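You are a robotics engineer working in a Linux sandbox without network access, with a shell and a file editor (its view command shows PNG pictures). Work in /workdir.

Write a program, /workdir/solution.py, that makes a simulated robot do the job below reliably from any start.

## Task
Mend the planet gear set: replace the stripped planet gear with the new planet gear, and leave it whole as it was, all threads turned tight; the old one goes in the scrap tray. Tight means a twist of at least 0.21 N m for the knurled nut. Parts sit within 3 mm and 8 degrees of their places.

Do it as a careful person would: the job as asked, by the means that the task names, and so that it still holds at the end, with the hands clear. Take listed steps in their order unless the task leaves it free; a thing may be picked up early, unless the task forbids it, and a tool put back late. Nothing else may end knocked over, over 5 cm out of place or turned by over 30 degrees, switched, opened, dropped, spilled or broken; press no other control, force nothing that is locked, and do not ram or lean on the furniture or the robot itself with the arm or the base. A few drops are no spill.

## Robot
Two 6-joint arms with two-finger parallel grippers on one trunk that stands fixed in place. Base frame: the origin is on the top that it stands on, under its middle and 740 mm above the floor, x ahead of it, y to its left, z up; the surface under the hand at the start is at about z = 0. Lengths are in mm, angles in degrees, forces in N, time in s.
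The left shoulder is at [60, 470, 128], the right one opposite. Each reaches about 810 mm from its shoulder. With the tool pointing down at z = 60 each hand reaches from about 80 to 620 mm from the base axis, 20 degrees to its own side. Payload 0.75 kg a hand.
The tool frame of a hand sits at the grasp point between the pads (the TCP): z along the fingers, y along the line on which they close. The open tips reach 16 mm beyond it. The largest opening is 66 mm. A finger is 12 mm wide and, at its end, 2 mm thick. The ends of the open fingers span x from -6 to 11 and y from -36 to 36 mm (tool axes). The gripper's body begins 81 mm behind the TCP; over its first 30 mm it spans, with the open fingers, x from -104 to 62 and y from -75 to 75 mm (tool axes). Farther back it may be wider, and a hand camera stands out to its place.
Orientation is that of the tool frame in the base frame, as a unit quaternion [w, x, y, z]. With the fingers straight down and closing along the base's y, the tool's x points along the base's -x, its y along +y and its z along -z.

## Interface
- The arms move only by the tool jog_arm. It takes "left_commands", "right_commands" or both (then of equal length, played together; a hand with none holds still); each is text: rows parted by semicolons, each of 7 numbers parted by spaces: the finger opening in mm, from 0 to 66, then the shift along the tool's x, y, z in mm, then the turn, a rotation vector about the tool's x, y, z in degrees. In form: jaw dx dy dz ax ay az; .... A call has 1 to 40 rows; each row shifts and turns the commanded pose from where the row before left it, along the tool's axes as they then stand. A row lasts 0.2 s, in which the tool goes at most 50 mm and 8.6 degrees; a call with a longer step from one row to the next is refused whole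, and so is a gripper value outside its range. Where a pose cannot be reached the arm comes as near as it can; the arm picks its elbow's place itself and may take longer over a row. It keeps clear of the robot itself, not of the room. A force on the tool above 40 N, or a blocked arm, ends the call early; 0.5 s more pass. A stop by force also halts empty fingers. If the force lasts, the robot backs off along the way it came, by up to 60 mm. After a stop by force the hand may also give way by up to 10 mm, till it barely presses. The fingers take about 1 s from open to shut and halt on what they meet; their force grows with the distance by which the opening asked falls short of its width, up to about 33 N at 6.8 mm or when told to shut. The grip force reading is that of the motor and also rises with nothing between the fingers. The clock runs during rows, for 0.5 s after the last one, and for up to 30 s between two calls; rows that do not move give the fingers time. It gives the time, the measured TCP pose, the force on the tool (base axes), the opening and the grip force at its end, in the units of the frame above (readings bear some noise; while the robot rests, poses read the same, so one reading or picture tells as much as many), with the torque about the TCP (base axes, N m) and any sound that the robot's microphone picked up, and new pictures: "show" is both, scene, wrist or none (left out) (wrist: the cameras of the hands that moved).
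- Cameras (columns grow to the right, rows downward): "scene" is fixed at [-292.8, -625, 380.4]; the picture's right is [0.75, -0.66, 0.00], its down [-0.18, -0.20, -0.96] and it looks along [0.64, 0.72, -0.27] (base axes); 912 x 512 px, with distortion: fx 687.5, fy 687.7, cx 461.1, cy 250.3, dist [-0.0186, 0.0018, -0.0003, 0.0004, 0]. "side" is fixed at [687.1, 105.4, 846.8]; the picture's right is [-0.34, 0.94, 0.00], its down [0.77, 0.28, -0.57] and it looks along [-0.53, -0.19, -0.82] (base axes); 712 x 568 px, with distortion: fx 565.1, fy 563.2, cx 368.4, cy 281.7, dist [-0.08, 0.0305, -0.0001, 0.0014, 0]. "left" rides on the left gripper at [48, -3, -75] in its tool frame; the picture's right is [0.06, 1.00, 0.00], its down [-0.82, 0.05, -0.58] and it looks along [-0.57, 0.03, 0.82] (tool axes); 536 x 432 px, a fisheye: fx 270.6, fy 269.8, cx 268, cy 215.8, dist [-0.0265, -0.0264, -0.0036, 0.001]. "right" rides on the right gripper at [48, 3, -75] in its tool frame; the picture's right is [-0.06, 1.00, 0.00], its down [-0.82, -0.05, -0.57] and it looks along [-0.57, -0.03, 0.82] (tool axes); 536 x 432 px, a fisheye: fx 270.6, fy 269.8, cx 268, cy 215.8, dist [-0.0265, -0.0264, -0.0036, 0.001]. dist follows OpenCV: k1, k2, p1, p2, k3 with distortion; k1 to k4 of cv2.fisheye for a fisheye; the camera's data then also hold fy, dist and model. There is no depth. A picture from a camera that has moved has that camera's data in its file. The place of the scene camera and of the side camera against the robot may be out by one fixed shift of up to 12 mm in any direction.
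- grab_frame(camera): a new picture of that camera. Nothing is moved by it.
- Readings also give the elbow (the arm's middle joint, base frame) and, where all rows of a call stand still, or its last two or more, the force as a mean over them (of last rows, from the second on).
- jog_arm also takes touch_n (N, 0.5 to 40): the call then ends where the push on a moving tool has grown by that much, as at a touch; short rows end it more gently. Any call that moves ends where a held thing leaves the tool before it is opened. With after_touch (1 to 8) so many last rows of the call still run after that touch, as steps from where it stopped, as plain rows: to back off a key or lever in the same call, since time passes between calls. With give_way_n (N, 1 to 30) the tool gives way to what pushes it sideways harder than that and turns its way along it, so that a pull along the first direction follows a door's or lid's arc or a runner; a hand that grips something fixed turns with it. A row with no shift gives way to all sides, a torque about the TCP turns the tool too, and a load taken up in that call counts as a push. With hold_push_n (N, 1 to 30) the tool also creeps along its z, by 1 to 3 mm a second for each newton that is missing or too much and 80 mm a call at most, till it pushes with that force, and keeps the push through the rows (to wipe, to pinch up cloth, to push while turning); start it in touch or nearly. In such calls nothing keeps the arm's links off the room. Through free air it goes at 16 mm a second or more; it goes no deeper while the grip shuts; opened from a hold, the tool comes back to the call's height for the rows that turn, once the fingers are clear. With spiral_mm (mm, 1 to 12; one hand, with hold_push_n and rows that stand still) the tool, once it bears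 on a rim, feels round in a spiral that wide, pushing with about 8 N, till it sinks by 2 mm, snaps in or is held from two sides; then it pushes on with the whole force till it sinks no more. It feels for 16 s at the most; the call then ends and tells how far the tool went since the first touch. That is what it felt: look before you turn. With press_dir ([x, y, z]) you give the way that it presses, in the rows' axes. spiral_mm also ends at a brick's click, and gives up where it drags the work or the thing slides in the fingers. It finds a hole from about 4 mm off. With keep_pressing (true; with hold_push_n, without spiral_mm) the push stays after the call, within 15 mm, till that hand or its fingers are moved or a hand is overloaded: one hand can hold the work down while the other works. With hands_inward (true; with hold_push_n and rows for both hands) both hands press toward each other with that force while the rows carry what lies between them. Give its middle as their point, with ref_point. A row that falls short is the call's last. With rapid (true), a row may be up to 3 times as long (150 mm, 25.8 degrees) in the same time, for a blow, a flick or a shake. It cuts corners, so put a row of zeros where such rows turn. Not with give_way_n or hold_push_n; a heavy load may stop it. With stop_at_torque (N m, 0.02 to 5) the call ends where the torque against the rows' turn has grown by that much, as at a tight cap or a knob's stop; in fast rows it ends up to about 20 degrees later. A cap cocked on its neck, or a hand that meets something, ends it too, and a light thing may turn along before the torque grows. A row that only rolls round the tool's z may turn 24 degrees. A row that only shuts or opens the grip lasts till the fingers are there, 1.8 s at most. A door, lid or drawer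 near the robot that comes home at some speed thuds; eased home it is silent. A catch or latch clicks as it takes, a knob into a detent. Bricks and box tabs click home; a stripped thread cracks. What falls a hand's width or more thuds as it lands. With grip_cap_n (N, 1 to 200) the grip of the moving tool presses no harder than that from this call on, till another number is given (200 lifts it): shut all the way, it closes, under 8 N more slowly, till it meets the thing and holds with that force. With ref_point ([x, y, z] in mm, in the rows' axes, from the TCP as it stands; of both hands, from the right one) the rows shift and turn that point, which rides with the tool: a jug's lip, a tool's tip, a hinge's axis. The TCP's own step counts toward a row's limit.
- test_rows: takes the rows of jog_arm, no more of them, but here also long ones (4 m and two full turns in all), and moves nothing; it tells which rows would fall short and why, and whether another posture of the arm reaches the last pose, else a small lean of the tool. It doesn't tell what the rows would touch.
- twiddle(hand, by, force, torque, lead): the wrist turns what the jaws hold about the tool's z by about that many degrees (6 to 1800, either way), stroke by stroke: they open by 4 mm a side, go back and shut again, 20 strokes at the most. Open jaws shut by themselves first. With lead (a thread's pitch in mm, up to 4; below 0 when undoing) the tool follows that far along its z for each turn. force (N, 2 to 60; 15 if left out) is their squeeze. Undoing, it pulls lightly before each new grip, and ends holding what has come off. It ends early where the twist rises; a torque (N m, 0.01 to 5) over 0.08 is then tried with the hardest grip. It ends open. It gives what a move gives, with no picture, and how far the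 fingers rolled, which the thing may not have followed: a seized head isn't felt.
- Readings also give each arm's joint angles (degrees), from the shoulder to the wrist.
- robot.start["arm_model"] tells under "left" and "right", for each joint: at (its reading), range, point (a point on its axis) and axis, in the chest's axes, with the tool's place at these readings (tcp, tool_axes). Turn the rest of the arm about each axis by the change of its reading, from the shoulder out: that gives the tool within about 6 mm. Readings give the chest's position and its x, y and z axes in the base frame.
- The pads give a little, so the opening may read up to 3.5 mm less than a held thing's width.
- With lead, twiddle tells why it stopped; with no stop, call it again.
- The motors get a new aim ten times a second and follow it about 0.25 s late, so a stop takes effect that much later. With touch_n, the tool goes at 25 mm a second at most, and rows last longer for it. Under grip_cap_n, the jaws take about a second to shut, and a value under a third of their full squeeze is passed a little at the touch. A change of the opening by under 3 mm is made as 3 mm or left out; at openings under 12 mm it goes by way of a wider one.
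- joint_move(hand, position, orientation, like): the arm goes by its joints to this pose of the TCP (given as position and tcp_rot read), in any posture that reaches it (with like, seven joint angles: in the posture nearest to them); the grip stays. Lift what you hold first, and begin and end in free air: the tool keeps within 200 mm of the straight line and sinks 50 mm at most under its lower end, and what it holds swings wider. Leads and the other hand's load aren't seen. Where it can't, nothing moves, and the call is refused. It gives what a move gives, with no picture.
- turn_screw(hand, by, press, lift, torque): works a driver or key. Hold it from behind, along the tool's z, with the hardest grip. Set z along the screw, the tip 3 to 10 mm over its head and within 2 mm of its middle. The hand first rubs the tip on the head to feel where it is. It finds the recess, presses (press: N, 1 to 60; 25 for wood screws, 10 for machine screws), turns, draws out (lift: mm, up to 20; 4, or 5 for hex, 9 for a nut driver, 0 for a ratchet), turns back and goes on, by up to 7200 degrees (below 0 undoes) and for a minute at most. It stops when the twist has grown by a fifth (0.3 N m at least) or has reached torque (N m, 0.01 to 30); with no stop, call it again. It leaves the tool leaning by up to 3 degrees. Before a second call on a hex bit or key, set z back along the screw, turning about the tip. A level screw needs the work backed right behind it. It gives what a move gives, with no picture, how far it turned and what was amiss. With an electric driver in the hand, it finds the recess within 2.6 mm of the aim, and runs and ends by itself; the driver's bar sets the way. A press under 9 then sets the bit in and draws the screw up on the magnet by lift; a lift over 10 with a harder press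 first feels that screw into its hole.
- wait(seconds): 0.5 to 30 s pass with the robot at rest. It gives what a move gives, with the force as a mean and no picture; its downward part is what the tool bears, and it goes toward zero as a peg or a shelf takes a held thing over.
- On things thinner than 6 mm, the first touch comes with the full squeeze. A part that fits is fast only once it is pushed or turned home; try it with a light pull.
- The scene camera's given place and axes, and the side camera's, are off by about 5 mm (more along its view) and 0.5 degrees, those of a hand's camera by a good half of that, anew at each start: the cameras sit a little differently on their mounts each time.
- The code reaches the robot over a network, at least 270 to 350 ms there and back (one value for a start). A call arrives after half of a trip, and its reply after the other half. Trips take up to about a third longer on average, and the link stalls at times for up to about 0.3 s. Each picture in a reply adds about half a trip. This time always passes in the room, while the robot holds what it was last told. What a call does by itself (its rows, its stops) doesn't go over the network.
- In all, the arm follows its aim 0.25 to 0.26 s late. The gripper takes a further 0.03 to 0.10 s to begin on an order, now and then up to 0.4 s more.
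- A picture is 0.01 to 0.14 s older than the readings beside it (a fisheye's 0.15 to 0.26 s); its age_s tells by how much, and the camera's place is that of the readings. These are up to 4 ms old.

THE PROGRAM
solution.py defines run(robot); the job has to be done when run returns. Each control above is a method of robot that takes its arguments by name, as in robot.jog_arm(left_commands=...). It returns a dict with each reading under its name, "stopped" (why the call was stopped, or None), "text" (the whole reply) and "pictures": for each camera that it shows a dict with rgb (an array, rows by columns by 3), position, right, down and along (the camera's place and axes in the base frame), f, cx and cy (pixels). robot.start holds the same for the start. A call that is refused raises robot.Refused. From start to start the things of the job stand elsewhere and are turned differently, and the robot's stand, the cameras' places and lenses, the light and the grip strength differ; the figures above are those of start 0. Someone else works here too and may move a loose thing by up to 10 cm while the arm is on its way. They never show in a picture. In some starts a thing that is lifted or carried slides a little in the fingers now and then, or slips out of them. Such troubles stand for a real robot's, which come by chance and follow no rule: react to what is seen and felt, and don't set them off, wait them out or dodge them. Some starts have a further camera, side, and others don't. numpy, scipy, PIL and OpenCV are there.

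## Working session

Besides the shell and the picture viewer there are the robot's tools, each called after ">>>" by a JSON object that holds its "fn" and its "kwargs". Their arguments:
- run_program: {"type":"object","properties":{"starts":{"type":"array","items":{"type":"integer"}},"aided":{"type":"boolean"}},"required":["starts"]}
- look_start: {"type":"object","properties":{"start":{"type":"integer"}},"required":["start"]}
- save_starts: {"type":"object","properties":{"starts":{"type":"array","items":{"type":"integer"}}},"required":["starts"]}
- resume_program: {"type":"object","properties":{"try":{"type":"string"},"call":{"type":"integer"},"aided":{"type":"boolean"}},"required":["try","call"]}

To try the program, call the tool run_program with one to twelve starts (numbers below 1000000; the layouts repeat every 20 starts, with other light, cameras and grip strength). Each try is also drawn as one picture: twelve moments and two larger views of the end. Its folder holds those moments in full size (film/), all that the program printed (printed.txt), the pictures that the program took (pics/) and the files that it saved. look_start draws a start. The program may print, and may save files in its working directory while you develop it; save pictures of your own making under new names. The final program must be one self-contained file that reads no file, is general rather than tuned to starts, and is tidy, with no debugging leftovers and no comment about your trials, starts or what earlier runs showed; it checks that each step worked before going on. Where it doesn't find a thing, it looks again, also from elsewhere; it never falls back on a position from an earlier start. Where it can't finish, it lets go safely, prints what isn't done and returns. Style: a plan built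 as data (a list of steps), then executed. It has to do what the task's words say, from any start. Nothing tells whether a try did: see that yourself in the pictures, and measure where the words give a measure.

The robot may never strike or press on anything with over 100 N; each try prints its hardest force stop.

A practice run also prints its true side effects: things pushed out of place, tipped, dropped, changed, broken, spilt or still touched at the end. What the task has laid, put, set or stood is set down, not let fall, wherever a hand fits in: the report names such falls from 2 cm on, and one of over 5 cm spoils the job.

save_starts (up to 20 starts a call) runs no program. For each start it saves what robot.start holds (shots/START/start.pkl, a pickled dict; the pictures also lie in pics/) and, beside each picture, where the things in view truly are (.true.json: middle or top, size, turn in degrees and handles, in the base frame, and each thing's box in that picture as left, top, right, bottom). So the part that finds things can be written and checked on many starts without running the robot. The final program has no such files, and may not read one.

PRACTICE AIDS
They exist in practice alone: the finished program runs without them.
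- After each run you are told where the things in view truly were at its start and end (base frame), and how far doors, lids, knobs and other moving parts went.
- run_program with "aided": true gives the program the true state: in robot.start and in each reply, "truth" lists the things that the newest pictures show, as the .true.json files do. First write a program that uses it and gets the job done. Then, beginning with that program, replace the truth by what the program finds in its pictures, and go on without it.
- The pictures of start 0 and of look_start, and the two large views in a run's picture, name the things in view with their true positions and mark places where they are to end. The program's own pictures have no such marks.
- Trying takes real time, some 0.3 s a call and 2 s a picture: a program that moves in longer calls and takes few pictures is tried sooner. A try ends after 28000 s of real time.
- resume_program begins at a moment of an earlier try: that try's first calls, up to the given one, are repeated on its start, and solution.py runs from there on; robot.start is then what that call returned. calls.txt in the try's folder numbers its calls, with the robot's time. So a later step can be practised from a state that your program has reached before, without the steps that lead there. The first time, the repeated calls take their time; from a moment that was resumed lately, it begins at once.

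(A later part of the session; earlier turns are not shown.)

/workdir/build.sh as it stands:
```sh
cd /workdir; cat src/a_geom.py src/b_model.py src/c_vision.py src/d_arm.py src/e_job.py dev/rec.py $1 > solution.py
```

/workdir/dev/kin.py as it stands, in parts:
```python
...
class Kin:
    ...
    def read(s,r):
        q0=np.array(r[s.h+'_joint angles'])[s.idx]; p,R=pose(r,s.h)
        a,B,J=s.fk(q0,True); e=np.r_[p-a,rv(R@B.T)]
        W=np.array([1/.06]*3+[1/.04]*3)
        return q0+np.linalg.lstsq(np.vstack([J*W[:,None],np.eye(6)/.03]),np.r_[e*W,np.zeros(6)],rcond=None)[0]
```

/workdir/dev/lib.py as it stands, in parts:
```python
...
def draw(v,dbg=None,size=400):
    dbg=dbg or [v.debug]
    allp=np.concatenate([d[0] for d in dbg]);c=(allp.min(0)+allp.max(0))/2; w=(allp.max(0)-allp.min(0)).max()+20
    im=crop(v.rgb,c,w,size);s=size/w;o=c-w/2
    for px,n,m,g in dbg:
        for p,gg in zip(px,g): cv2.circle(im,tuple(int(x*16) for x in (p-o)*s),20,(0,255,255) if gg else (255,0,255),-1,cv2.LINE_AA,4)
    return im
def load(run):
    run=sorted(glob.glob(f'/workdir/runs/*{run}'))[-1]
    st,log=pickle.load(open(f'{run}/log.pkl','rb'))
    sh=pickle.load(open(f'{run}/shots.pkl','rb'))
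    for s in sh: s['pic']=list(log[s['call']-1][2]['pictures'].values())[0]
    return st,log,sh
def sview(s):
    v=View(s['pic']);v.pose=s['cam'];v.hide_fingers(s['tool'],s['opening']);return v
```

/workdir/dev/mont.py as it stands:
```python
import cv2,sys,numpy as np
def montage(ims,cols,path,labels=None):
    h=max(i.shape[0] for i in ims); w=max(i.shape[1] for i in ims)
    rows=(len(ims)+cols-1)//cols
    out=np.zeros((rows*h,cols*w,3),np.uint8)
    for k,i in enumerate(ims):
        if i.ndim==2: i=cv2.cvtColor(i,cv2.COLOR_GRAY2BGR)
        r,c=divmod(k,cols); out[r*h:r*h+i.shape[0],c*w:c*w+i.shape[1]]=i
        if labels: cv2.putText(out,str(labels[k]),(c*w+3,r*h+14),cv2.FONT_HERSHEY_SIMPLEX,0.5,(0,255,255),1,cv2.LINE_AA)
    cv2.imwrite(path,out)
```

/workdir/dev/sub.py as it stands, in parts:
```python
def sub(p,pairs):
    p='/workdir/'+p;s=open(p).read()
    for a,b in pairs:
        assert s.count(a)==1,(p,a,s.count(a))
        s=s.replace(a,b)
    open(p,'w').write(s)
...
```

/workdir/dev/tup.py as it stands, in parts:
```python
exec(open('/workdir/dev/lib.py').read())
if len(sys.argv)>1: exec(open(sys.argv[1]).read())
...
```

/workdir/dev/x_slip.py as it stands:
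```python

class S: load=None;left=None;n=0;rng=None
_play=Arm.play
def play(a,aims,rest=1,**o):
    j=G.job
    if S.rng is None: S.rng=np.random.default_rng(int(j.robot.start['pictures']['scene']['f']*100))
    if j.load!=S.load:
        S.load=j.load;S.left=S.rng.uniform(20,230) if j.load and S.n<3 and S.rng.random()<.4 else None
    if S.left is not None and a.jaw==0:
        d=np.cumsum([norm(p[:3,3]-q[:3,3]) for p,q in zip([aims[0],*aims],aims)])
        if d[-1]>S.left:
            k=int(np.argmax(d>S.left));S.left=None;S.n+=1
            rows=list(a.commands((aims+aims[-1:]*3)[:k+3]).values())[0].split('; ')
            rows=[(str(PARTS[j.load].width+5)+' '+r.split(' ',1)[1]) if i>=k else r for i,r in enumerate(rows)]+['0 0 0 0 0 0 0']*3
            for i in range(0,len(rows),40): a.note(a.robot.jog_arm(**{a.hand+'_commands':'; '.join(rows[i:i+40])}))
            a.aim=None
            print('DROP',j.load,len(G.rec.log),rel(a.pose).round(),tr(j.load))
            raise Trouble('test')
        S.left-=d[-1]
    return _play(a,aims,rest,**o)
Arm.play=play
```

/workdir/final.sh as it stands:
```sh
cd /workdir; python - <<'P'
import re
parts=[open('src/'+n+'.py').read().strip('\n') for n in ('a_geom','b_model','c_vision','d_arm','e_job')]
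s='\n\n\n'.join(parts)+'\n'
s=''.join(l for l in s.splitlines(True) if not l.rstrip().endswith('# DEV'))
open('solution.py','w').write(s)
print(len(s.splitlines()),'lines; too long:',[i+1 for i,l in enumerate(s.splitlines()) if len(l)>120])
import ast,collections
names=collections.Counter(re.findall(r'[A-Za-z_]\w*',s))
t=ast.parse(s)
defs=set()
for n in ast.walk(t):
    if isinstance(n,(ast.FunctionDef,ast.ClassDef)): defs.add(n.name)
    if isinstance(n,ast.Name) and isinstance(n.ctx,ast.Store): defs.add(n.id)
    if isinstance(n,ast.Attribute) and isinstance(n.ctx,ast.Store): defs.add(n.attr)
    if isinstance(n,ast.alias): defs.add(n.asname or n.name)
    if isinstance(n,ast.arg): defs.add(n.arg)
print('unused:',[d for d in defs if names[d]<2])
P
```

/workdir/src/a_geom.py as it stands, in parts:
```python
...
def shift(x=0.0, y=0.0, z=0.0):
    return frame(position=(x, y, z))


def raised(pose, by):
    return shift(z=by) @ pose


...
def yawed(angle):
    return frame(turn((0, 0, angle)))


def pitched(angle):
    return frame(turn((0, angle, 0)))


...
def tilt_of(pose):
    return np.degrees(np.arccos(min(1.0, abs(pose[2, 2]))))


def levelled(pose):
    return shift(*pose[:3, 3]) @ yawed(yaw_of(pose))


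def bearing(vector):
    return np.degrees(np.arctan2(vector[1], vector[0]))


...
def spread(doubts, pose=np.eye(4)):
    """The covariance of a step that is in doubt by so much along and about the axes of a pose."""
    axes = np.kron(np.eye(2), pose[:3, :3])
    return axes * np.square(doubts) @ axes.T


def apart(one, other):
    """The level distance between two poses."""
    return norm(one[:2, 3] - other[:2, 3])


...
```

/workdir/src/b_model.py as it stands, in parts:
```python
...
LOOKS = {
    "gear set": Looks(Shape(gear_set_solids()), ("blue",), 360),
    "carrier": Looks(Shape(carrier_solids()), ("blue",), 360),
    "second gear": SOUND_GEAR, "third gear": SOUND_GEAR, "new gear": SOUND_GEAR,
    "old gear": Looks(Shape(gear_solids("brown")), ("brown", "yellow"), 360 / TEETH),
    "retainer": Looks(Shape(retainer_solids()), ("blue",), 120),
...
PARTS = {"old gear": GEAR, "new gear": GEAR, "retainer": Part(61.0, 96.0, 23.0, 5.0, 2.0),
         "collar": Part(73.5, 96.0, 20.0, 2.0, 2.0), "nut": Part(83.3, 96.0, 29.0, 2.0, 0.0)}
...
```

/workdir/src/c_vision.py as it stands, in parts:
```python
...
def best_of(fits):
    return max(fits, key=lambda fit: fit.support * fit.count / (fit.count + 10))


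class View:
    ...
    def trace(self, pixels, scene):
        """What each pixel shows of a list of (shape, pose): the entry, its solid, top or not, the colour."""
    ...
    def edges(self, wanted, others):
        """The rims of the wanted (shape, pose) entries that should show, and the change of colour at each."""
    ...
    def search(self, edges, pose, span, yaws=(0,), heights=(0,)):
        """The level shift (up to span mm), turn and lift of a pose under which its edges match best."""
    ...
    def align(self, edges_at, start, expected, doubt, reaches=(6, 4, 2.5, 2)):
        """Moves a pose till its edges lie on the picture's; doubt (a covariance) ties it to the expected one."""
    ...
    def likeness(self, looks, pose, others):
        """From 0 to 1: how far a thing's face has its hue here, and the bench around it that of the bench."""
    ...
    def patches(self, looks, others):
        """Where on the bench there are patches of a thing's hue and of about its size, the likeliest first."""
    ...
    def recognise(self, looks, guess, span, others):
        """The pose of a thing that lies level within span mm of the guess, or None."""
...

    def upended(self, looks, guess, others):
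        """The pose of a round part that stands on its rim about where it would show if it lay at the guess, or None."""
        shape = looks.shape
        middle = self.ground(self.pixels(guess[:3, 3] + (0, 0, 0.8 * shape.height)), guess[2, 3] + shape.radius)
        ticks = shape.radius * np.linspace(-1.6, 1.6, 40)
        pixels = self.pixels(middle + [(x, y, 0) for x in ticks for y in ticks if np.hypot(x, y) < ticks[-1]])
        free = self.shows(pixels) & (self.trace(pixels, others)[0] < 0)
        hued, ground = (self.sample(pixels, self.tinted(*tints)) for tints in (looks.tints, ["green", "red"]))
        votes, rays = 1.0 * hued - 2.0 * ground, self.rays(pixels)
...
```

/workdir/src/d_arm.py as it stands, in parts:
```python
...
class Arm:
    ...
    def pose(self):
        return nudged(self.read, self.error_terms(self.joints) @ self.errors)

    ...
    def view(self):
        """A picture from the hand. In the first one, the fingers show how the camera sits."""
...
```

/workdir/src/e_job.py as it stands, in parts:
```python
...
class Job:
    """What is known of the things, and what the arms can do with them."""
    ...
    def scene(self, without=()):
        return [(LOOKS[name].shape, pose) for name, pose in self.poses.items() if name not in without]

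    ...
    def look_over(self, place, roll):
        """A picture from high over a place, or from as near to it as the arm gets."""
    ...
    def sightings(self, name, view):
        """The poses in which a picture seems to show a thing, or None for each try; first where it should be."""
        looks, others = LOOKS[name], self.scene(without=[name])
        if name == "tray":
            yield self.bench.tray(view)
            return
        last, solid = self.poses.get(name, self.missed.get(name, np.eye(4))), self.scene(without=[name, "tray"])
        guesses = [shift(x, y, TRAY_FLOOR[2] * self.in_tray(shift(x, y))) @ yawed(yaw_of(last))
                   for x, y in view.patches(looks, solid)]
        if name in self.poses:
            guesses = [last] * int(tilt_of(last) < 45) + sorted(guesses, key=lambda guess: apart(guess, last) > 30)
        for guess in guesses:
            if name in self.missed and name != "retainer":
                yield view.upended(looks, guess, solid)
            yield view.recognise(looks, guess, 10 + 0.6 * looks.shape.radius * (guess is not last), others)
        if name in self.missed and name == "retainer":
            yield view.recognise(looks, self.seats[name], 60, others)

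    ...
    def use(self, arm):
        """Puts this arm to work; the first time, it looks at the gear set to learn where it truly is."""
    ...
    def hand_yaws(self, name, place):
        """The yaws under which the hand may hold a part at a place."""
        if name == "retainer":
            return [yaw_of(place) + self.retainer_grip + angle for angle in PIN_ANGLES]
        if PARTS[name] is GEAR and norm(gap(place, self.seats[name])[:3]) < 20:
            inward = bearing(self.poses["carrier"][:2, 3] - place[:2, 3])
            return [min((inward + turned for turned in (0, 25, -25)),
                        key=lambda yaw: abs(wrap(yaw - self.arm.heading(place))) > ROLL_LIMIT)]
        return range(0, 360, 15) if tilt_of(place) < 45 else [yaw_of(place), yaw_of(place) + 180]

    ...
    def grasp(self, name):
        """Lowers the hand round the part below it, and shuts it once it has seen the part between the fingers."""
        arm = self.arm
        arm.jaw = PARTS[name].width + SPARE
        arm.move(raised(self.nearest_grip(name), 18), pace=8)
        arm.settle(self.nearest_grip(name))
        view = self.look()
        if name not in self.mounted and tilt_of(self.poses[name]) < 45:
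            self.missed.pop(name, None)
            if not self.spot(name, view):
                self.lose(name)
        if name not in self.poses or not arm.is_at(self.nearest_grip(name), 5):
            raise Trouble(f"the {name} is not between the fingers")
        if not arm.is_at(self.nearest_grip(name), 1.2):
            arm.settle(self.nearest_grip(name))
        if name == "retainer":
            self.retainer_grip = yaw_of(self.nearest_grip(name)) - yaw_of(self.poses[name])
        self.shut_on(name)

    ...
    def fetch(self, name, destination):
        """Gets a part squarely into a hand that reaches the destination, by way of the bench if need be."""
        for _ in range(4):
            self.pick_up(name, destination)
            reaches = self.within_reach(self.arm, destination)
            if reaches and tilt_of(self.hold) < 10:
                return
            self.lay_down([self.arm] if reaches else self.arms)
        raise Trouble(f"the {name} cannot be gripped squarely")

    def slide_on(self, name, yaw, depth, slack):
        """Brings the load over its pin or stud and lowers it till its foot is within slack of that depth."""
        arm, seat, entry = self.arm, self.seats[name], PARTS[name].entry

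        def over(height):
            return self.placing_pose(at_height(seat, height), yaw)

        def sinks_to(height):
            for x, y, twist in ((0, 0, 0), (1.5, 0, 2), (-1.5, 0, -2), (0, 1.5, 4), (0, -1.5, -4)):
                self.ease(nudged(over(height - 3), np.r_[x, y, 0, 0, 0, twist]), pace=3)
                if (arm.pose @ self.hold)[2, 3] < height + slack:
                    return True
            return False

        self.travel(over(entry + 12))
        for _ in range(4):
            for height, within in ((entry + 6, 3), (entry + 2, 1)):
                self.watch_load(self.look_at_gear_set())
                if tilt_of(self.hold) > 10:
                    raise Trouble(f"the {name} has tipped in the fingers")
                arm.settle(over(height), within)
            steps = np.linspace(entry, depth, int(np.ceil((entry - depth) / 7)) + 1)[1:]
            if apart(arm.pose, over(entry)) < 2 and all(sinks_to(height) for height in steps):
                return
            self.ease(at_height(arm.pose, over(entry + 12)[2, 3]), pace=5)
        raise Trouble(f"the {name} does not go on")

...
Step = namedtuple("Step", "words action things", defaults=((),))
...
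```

```bash
cd /workdir && python - <<'E'
import glob,re
# all distinct resting states of lost parts (tilt not 0/90)
for f in sorted(glob.glob('runs/0[123]*_start*/trace.txt')):
    seen=set()
    for l in open(f):
        m=re.search(r'(\d+) +spot (nut|collar|retainer|old gear|new gear) (True|False).*T\[([^\]]*)\] y(\S+) t(\S+) f(\S+)',l)
        if m:
            t=float(m[6]);z=float(m[7])
            if (4<t<86 or 94<t<176 or z>5 or (t>170 and m[2]=='retainer')) and (m[2],round(t/5)) not in seen:
                seen.add((m[2],round(t/5)));print(f.split('/')[1],m[1],m[2],m[3],m[4],'t',t,'f',z)
E
```

```text
013_start46 177 old gear False -13. 285. 26. t 52.0 f -3.0
013_start49 150 retainer False  8. 3. 67. t 0.0 f 61.0
016_start7 32 collar True -113. 2. 12. t 124.0 f -1.0
016_start7 113 collar True -111. 3. 10. t 148.0 f -1.0
022_start75 303 nut True  1. -114. 21. t 128.0 f 1.0
022_start75 322 nut True  -2. -113. 14. t 142.0 f -4.0
030_start180 141 nut True -150. -57. 51. t 90.0 f 30.0
030_start180 163 collar True  0. 0. 79. t 0.0 f 74.0
030_start180 191 retainer True  8. 0. 67. t 0.0 f 61.0
030_start180 215 old gear True -17. -30. 53. t 0.0 f 46.0
031_start182 99 nut True  0. -1. 108. t 0.0 f 102.0
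031_start182 119 collar False  0. -1. 79. t 0.0 f 74.0
031_start182 155 retainer True  9. -1. 67. t 0.0 f 61.0
031_start182 183 old gear True -17. -30. 53. t 0.0 f 46.0
031_start184 235 new gear True  0. -93. 15. t 22.0 f -3.0
```

```bash
cd /workdir && cat dev/sub.py && cat > dev/trough.py <<'E'
exec(open('/workdir/dev/lib.py').read())
run,name,c0=sys.argv[1],sys.argv[2].replace('_',' '),int(sys.argv[3])
st,log,sh=load(run)
class R: start=st
j=Job(R);looks=LOOKS[name];ims=[]
for s in [s for s in sh if s['call']>=c0][:int(sys.argv[4])]:
    j.poses={k:v for k,v in s['poses'].items() if k!=name};v=sview(s);others=j.scene();out=[]
    for x,y in v.patches(looks,j.scene(without=['tray'])):
        e=lambda p:v.edges([(looks.shape,p)],others)
        g=shift(x,y);st0=v.search(e(g),g,10+.6*looks.shape.radius,np.unique(min(looks.period, 30) * np.linspace(-0.4, 0.4, 5)))
        f=v.align(e,st0,st0,spread((10,10,1.5,.7,.7,10)),(4,2.5,2));l=v.likeness(looks,f.pose,others)
        if l>.35:
            out.append(f'{f.pose[:3,3].round()} s{f.support:.2f} n{f.count} l{l:.2f}')
            if f.count: ims.append(draw(v,size=200))
    print(s['call'],s['tool'][:3,3].round(),*out,sep=' | ')
cv2.imwrite('/tmp/r.png',np.vstack([np.hstack((ims+[ims[0]*0]*18)[k:k+6]) for k in (0,6,12)]))
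E
python dev/trough.py 031_start192 nut 90 15;python dev/trough.py 031_start181 collar 113 15; python dev/trough.py 031_start184 new_gear 231 22
```

```text
def sub(p,pairs):
    p='/workdir/'+p;s=open(p).read()
    for a,b in pairs:
        assert s.count(a)==1,(p,a,s.count(a))
        s=s.replace(a,b)
    open(p,'w').write(s)
def between(p,a,b,new):
    p='/workdir/'+p;s=open(p).read();i=s.index(a);j=s.index(b,i)
    open(p,'w').write(s[:i]+new+s[j:])
94 | [ 251. -166.  221.]
96 | [ 251. -166.  221.]
99 | [ 251. -166.  222.] | [ 493. -287.    0.] s1.00 n14 l0.92 | [  27. -384.    0.] s0.19 n14 l0.60
105 | [393. -38.  56.]
107 | [353. -81. 222.]
109 | [356. -79. 222.]
112 | [355. -81. 219.]
116 | [201. -70. 221.]
118 | [199. -70. 218.] | [440. 101.   0.] s0.61 n25 l0.98
120 | [201. -70. 220.]
123 | [ 201. -241.  222.]
125 | [ 199. -241.  221.] | [ 488. -286.    0.] s0.91 n10 l0.83
127 | [ 201. -238.  222.]
131 | [209.   6. 220.] | [  94. -643.   -0.] s0.25 n20 l0.60
133 | [201.  70. 221.]
117 | [209. -81. 220.] | [ 46. -23.  -0.] s0.57 n25 l0.62
119 | [207. -82. 220.] | [ 47. -23.  -0.] s0.57 n25 l0.69
122 | [209. -82. 221.]
126 | [201. -71. 218.]
128 | [198. -70. 220.] | [ 47. -23.  -0.] s0.59 n26 l0.64
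130 | [202. -70. 219.] | [ 47. -23.  -0.] s0.60 n27 l0.76
133 | [ 199. -242.  219.]
135 | [ 202. -240.  222.] | [ 51. -16.  -0.] s1.00 n17 l0.73
137 | [ 199. -241.  219.]
141 | [253.  30. 221.] | [ 47. -25.  -0.] s0.84 n38 l0.78
143 | [200.  71. 220.] | [ 48. -25.  -0.] s0.73 n8 l0.60
145 | [199.  70. 221.] | [ 49. -26.  -0.] s0.68 n30 l0.77
147 | [201.  71. 220.]
150 | [200. 241. 222.]
152 | [198. 240. 221.]
235 | [327. -71. 220.] | [ 349. -124.    0.] s0.63 n108 l0.98 | [ 349. -124.    0.] s0.65 n111 l0.98
239 | [ 349. -123.   50.] | [ 348. -121.    1.] s0.42 n72 l0.88 | [ 491. -151.   -0.] s0.26 n34 l0.57 | [ 348. -121.    2.] s0.42 n72 l0.88
241 | [ 349. -124.  218.] | [ 349. -123.    0.] s0.58 n99 l0.97 | [ 349. -123.    0.] s0.58 n99 l0.97
244 | [ 346. -121.   50.] | [ 348. -120.   -0.] s0.39 n67 l0.90 | [ 489. -148.    0.] s0.31 n37 l0.58 | [ 348. -120.   -0.] s0.38 n65 l0.90
246 | [ 349. -125.  219.] | [ 349. -123.    0.] s0.62 n107 l0.96 | [ 349. -123.    0.] s0.62 n106 l0.97
248 | [ 349. -119.  220.] | [ 346. -124.    1.] s0.67 n115 l0.98 | [ 346. -124.    1.] s0.67 n115 l0.98
251 | [ 347. -124.  221.] | [ 348. -124.    1.] s0.76 n131 l0.99 | [ 348. -124.    1.] s0.76 n130 l0.99
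255 | [200. -70. 221.] | [ 352. -126.    0.] s0.53 n92 l0.95
257 | [199. -72. 221.] | [ 353. -124.   -0.] s0.56 n97 l0.94 | [135. 419.  -0.] s0.30 n39 l0.37 | [ 342. -143.   -0.] s0.27 n46 l0.82
261 | [ 343. -135.   64.] | [ 349. -119.    0.] s0.38 n66 l0.87 | [ 349. -120.    0.] s0.38 n65 l0.87
263 | [ 339. -144.  221.] | [ 349. -122.   -0.] s0.63 n109 l0.95
265 | [ 342. -143.  221.] | [ 346. -123.    0.] s0.60 n104 l0.98 | [ 346. -123.    0.] s0.60 n104 l0.98
268 | [ 339. -145.  221.] | [ 348. -124.    1.] s0.74 n127 l0.98 | [  36. -386.   -0.] s0.55 n17 l0.92 | [ 348. -124.    1.] s0.75 n129 l0.98
272 | [201. -70. 221.] | [ 353. -125.   -0.] s0.53 n91 l0.96 | [  20. -389.   -0.] s0.41 n12 l0.89
274 | [198. -71. 222.] | [ 353. -123.   -0.] s0.55 n95 l0.94 | [134. 420.  -0.] s0.26 n34 l0.37 | [-18. -28.   0.] s0.24 n41 l0.41
276 | [201. -69. 223.] | [ 345. -146.    0.] s0.73 n8 l0.55
279 | [ 200. -241.  224.] | [ 353. -121.   -0.] s0.40 n68 l0.91 | [  38. -389.   -0.] s0.15 n25 l0.40
281 | [ 200. -241.  221.] | [ 354. -118.   -0.] s0.31 n53 l0.82
283 | [ 201. -240.  222.] | [ 344. -122.    0.] s0.49 n21 l0.87
288 | [198.  70. 221.] | [137. 427.   0.] s0.26 n14 l0.89
290 | [201.  70. 219.] | [ 353. -130.    0.] s0.35 n61 l0.98 | [ 148. -443.   -1.] s0.13 n18 l0.55
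292 | [200.  71. 222.] | [ 353. -127.    0.] s0.55 n95 l0.98 | [10. 26.  0.] s0.64 n7 l0.45
```

View /tmp/r.png

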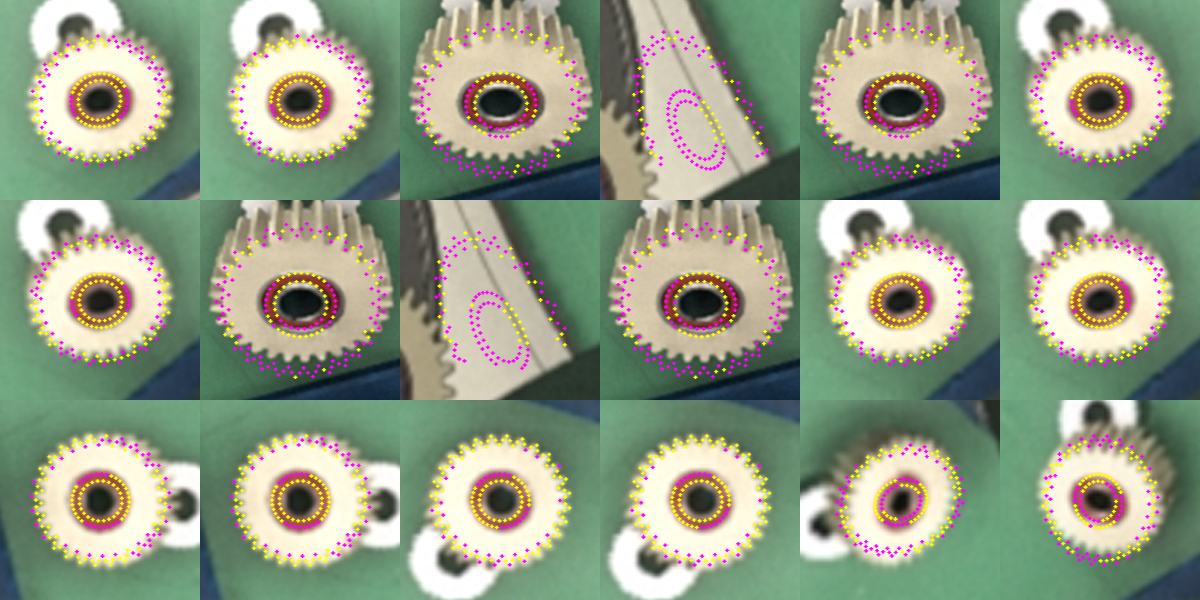

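```bash
cd /workdir && python - <<'E'
exec(open('dev/sub.py').read())
sub('src/c_vision.py',[('''    def upended(self, looks, guess, others):''','''    def leaning(self, looks, guess, others):
        """The pose of a part that rests on something with one side, near the guess, or None."""
        def edges_at(pose):
            return self.edges([(looks.shape, pose)], others)

        if self.likeness(looks, guess, others) < 0.4:
            return None
        starts = [raised(guess, 0.3 * looks.shape.radius) @ yawed(yaw) @ pitched(18) for yaw in range(0, 360, 60)]
        starts = [self.search(edges_at(start), start, 15) for start in starts]
        fit = best_of(self.align(edges_at, s, s, spread((10, 10, 2, 10, 10, 10))) for s in starts)
        self.leanfit = fit  # DEV
        if fit.support < 0.7 or fit.count < len(looks.shape.points) / 3 or not 10 < tilt_of(fit.pose) < 45:
            return None
        return shift(*fit.pose[:3, 3]) @ yawed(bearing(fit.pose[:3, 2])) @ pitched(tilt_of(fit.pose))

    def upended(self, looks, guess, others):''')])
E
cat > dev/tlean.py <<'E'
exec(open('/workdir/dev/lib.py').read())
run,name,c0=sys.argv[1],sys.argv[2].replace('_',' '),int(sys.argv[3])
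st,log,sh=load(run)
class R: start=st
j=Job(R);looks=LOOKS[name];ims=[]
for s in [s for s in sh if s['call']>=c0][:int(sys.argv[4])]:
    j.poses={k:v for k,v in s['poses'].items() if k!=name};v=sview(s);others=j.scene();out=[]
    for x,y in v.patches(looks,j.scene(without=['tray'])):
        v.leanfit=None;t=time.time();r=v.leaning(looks,shift(x,y),others);f=v.leanfit
        if f:
            out.append(f'{r is not None} {f.pose[:3,3].round()} t{tilt_of(f.pose):.0f} b{bearing(f.pose[:3,2]):.0f} s{f.support:.2f} n{f.count} {time.time()-t:.1f}s lev {v.recognise(looks,shift(x,y),20,others) is not None}')
    print(s['call'],s['tool'][:3,3].round(),*out,sep=' | ')
E
python dev/tlean.py 031_start184 new_gear 231 22; python dev/tlean.py 031_start184 new_gear 214 5;  python dev/tlean.py 031_start194 nut 310 4; python dev/tlean.py 031_start194 collar 125 4; python dev/tlean.py 031_start196 nut 96 4;python dev/tlean.py 031_start196 old_gear 187 4
```

```text
235 | [327. -71. 220.] | True [ 346. -127.    8.] t20 b71 s0.88 n152 0.2s lev True | True [ 346. -127.    8.] t20 b66 s0.88 n152 0.2s lev True
239 | [ 349. -123.   50.] | True [ 345. -129.   10.] t22 b69 s0.83 n142 0.2s lev False | True [ 345. -129.   10.] t21 b68 s0.83 n142 0.2s lev False
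241 | [ 349. -124.  218.] | True [ 346. -128.    8.] t20 b68 s0.85 n147 0.2s lev True | True [ 346. -128.    8.] t20 b67 s0.85 n146 0.2s lev True
244 | [ 346. -121.   50.] | True [ 345. -129.    9.] t22 b68 s0.78 n134 0.3s lev False | False [ 485. -168.    7.] t30 b-45 s0.60 n80 0.2s lev False | True [ 345. -129.    9.] t22 b68 s0.78 n134 0.2s lev False
246 | [ 349. -125.  219.] | True [ 346. -128.    8.] t20 b66 s0.84 n145 0.2s lev True | True [ 346. -128.    8.] t20 b66 s0.84 n145 0.2s lev True
248 | [ 349. -119.  220.] | True [ 346. -128.    8.] t19 b64 s0.87 n149 0.2s lev True | True [ 346. -128.    8.] t19 b64 s0.87 n150 0.2s lev True
251 | [ 347. -124.  221.] | True [ 347. -127.    8.] t17 b70 s0.90 n155 0.2s lev True | True [ 346. -127.    8.] t17 b69 s0.90 n155 0.2s lev True
255 | [200. -70. 221.] | True [ 347. -128.    8.] t19 b70 s0.75 n129 0.2s lev False | False [   8. -385.    7.] t25 b0 s0.37 n22 0.2s lev False
257 | [199. -72. 221.] | True [ 347. -128.    7.] t20 b73 s0.79 n136 0.2s lev True
261 | [ 343. -135.   64.] | True [ 346. -129.   10.] t22 b68 s0.81 n139 0.2s lev False | True [ 346. -129.    9.] t22 b69 s0.78 n135 0.2s lev False
263 | [ 339. -144.  221.] | True [ 346. -128.    8.] t21 b66 s0.83 n143 0.2s lev True
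265 | [ 342. -143.  221.] | True [ 346. -128.    8.] t20 b66 s0.85 n147 0.2s lev True | True [ 346. -128.    8.] t20 b66 s0.85 n147 0.2s lev True
268 | [ 339. -145.  221.] | True [ 347. -128.    8.] t19 b74 s0.92 n158 0.2s lev True | False [  36. -373.    6.] t20 b-47 s0.49 n23 0.1s lev False | True [ 346. -127.    8.] t18 b66 s0.91 n157 0.2s lev True
272 | [201. -70. 221.] | True [ 347. -128.    8.] t19 b74 s0.74 n127 0.2s lev False | False [ -11. -402.    7.] t21 b175 s0.35 n33 0.1s lev False
274 | [198. -71. 222.] | True [ 347. -127.    8.] t19 b69 s0.77 n133 0.2s lev True
276 | [201. -69. 223.]
279 | [ 200. -241.  224.] | False [ 347. -127.    7.] t18 b67 s0.68 n117 0.2s lev False
281 | [ 200. -241.  221.] | False [ 348. -126.    7.] t21 b72 s0.68 n94 0.2s lev False
283 | [ 201. -240.  222.]
288 | [198.  70. 221.] | False [151. 420.   6.] t22 b178 s0.31 n20 0.1s lev False
290 | [201.  70. 219.] | False [ 348. -130.    7.] t23 b80 s0.65 n111 0.2s lev False | False [ 110. -490.    8.] t15 b-169 s0.53 n19 0.1s lev False
292 | [200.  71. 222.] | True [ 348. -130.    7.] t22 b71 s0.72 n124 0.2s lev True
219 | [ 347. -199.  221.] | False [ 348. -222.    7.] t3 b-17 s0.96 n165 0.2s lev True | False [ 473. -253.    7.] t29 b-0 s0.42 n41 0.2s lev False | False [ 338. -159.    6.] t34 b56 s0.30 n48 0.2s lev False
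222 | [ 350. -221.   50.] | False [ 348. -223.    2.] t0 b72 s1.00 n172 0.2s lev True | False [ 348. -223.    2.] t0 b72 s1.00 n172 0.2s lev True
225 | [ 351. -221.   20.] | False [ 348. -223.    2.] t0 b164 s0.80 n138 0.3s lev True | False [ 348. -223.    2.] t0 b164 s0.80 n138 0.3s lev True
235 | [327. -71. 220.] | True [ 346. -127.    8.] t20 b71 s0.88 n152 0.2s lev True | True [ 346. -127.    8.] t20 b66 s0.88 n152 0.2s lev True
239 | [ 349. -123.   50.] | True [ 345. -129.   10.] t22 b69 s0.83 n142 0.3s lev False | True [ 345. -129.   10.] t21 b68 s0.83 n142 0.2s lev False
314 | [281. -96. 219.] | False [282. -99.   4.] t2 b-119 s1.00 n84 0.2s lev True
317 | [282. -99.  51.] | False [ 281. -100.    1.] t1 b38 s1.00 n74 0.2s lev True | False [ 448. -196.    4.] t13 b-38 s0.45 n24 0.1s lev False
320 | [ 281. -100.   19.] | False [ 281. -100.    2.] t2 b92 s1.00 n73 0.2s lev True
325 | [298.  14. 126.] | False [227. -12.   4.] t28 b146 s0.38 n28 0.1s lev False | False [-11. -48.   4.] t16 b57 s0.58 n21 0.1s lev False
129 | [189.  60. 220.] | False [228.  43.   3.] t24 b75 s0.66 n29 0.1s lev False
131 | [186.  56. 221.] | False [228.  44.   3.] t19 b-80 s0.64 n27 0.1s lev False
134 | [298.  13. 113.] | True [227.  44.   5.] t19 b-19 s1.00 n41 0.1s lev True
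139 | [299.  12.  82.] | True [228.  43.   5.] t17 b27 s1.00 n42 0.1s lev True
100 | [199.  -7. 219.] | False [262. -49.   4.] t34 b-65 s0.49 n36 0.1s lev False
104 | [267. -47.  55.] | False [265. -44.   5.] t20 b23 s0.49 n35 0.2s lev False
107 | [267. -46.  24.] | False [271. -44.   5.] t26 b30 s0.33 n24 0.2s lev False
116 | [283. -45. 219.] | True [297. -43.   3.] t14 b-126 s1.00 n87 0.1s lev True
191 | [177. 186. 219.] | False [180. 129.   6.] t3 b-156 s0.91 n156 0.2s lev True
195 | [179. 127.  51.] | False [179. 125.   0.] t2 b87 s0.81 n140 0.2s lev True
201 | [180. 128.  19.] | False [179. 126.  -0.] t1 b70 s0.66 n113 0.3s lev True
207 | [180. 256. 174.]
```

```bash
cd /workdir && python - <<'E'
exec(open('dev/sub.py').read())
sub('src/a_geom.py',[('''def levelled(pose):''','''def is_level(pose):
    return tilt_of(pose) < 10


def levelled(pose):''')])
sub('src/c_vision.py',[('''        if fit.support < 0.7 or fit.count < len(looks.shape.points) / 3 or not 10 < tilt_of(fit.pose) < 45:''','''        if fit.support < 0.72 or fit.count < len(looks.shape.points) / 3 or not 12 < tilt_of(fit.pose) < 45:''')])
sub('src/e_job.py',[('''            guesses = [last] * int(tilt_of(last) < 45) + sorted(guesses, key=lambda guess: apart(guess, last) > 30)
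        for guess in guesses:
            if name in self.missed and name != "retainer":
                yield view.upended(looks, guess, solid)
            yield view.recognise(looks, guess, 10 + 0.6 * looks.shape.radius * (guess is not last), others)
''','''            guesses = [last] * int(is_level(last)) + sorted(guesses, key=lambda guess: apart(guess, last) > 30)
        tumbled = name in self.missed and name in PARTS and name != "retainer"
        for guess in guesses:
            if tumbled:
                yield view.upended(looks, guess, solid)
            yield view.recognise(looks, guess, 10 + 0.6 * looks.shape.radius * (guess is not last), others)
        if tumbled:
            yield from (view.leaning(looks, guess, others) for guess in guesses)
'''),
('''range(0, 360, 15) if tilt_of(place) < 45 else''','''range(0, 360, 15) if is_level(place) else'''),
('''not in self.mounted and tilt_of(self.poses[name]) < 45:''','''not in self.mounted and is_level(self.poses[name]):'''),
('''if reaches and tilt_of(self.hold) < 10:''','''if reaches and is_level(self.hold):'''),
('''if tilt_of(self.hold) > 10:''','''if not is_level(self.hold):'''),
])
E
sh build.sh dev/x_slip.py
```

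```text
(no output)
```

>>> {"fn": "run_program", "kwargs": {"starts": [184], "aided": true}}

```text
start 184: the program ran to its end; ended at 954 s after 370 calls; force stops 0; side effects: none; picture: runs/033_start184/film.png
truly, at the start (base frame, mm): planet gear middle [384.0, -30.0, 53.0], turned -90.0 degrees; planet gear middle [333.0, -1.0, 53.0], turned -90.0 degrees; planet gear middle [356.0, -227.0, 7.0], turned 71.0 degrees; gear retainer middle [358.0, -30.0, 67.0], turned -90.0 degrees; brass collar middle [350.0, -30.0, 78.0], turned -90.0 degrees; knurled nut middle [350.0, -30.0, 89.0], turned -90.0 degrees; stripped planet gear middle [333.0, -60.0, 53.0], turned -90.0 degrees; scrap scrap tray top [330.0, 200.0, 4.0], turned -90.0 degrees; planet carrier middle [350.0, -30.0, 55.0], turned -90.0 degrees; scrap tray middle [330.0, 200.0, 18.0], turned -90.0 degrees; leaflet middle [586.0, -61.0, 133.0], turned -93.0 degrees
truly, at the end (base frame, mm): planet gear middle [384.0, -30.0, 53.0], turned -90.0 degrees; planet gear middle [333.0, -1.0, 53.0], turned -90.0 degrees; planet gear middle [92.0, -345.0, 22.0], turned 41.0 degrees; gear retainer middle [219.0, 20.0, 7.0], turned -90.0 degrees; brass collar middle [238.0, -73.0, 5.0], turned -75.0 degrees; knurled nut middle [346.0, -144.0, 6.0], turned -63.0 degrees; stripped planet gear middle [330.0, 199.0, 11.0], turned -14.0 degrees; scrap scrap tray top [330.0, 200.0, 4.0], turned -90.0 degrees; scrap tray middle [330.0, 200.0, 18.0], turned -90.0 degrees; planet carrier middle [350.0, -30.0, 55.0], turned -90.0 degrees; leaflet middle [586.0, -61.0, 133.0], turned -93.0 degrees
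DROP new gear 223 [   1. -167.  122.] T[   5. -198.  108.] y71 t1 f101
Trouble when trying to put the new gear on its pin: test
DROP new gear 239 [-17. -28. 121.] T[-258. -315.   22.] y41 t90 f-9
Trouble when trying to put the new gear on its pin: test
Trouble when trying to put the new gear on its pin: the new gear is nowhere to be seen
Trouble when trying to put the new gear on its pin: the new gear is nowhere to be seen
Trouble when trying to put the new gear on its pin: the new gear is nowhere to be seen
Not done: put the new gear on its pin; put the retainer back; put the collar back; screw the nut on; turn the nut tight; take the hands clear.
```

```bash
cd /workdir && python - <<'E'
exec(open('dev/lib.py').read())
st,log,sh=load('031_start184')
s=[s for s in sh if s['call']==235][0]
P={k:v.tolist() for k,v in s['poses'].items() if k!='new gear'};S={k:v.tolist() for k,v in s['seats'].items()}
open('dev/x_res.py','w').write(f'''
def restore(j):
    j.poses={{k:np.array(v) for k,v in {P!r}.items()}};j.seats={{k:np.array(v) for k,v in {S!r}.items()}}
    j.mounted={s['mounted']!r};j.missed={{'new gear':j.seats['new gear']}}
    j.use(j.arms[1])
    for roll in (135,45,-45,-135): j.look_over(j.poses['carrier'],roll)
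PLAN=[Step('restore',restore)]+PLAN[8:9]+PLAN[-1:]
''')
print(s['mounted'])
E
sed -n 230,236p runs/031_start184/calls.txt | cut -c1-150; sh build.sh dev/x_res.py
```

```text
{'second gear', 'carrier', 'third gear'}
230 450.9 s jog_arm
231 452.0 s joint_move
232 453.8 s jog_arm
233 456.1 s jog_arm
234 458.4 s jog_arm
235 458.7 s grab_frame
236 460.0 s test_rows
```

>>> {"fn": "resume_program", "kwargs": {"try": "runs/031_start184", "call": 234, "aided": true}}

```text
start 184: the program ran to its end; ended at 592 s after 64 calls; force stops 0; side effects: none; picture: runs/034_start184/film.png
truly, at the start (base frame, mm): planet gear middle [384.0, -30.0, 53.0], turned -90.0 degrees; planet gear middle [333.0, -1.0, 53.0], turned -90.0 degrees; planet gear middle [356.0, -227.0, 7.0], turned 71.0 degrees; gear retainer middle [358.0, -30.0, 67.0], turned -90.0 degrees; brass collar middle [350.0, -30.0, 78.0], turned -90.0 degrees; knurled nut middle [350.0, -30.0, 89.0], turned -90.0 degrees; stripped planet gear middle [333.0, -60.0, 53.0], turned -90.0 degrees; scrap scrap tray top [330.0, 200.0, 4.0], turned -90.0 degrees; planet carrier middle [350.0, -30.0, 55.0], turned -90.0 degrees; scrap tray middle [330.0, 200.0, 18.0], turned -90.0 degrees; leaflet middle [586.0, -61.0, 133.0], turned -93.0 degrees
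truly, at the end (base frame, mm): planet gear middle [384.0, -30.0, 53.0], turned -90.0 degrees; planet gear middle [333.0, -1.0, 53.0], turned -90.0 degrees; planet gear middle [333.0, -60.0, 53.0], turned 152.0 degrees; gear retainer middle [219.0, 17.0, 7.0], turned -89.0 degrees; brass collar middle [238.0, -75.0, 5.0], turned -77.0 degrees; knurled nut middle [343.0, -146.0, 6.0], turned -76.0 degrees; stripped planet gear middle [329.0, 199.0, 11.0], turned -44.0 degrees; scrap scrap tray top [330.0, 200.0, 4.0], turned -90.0 degrees; scrap tray middle [330.0, 200.0, 18.0], turned -90.0 degrees; planet carrier middle [350.0, -30.0, 55.0], turned -90.0 degrees; leaflet middle [586.0, -61.0, 133.0], turned -93.0 degrees
The gear set is mended.
```

```bash
cd /workdir && sh final.sh && grep -n "DEV\|truth\|pickle" solution.py; cp solution.py bak/final_v2.py; python -c "import solution"
```

```text
1557 lines; too long: []
unused: []
```

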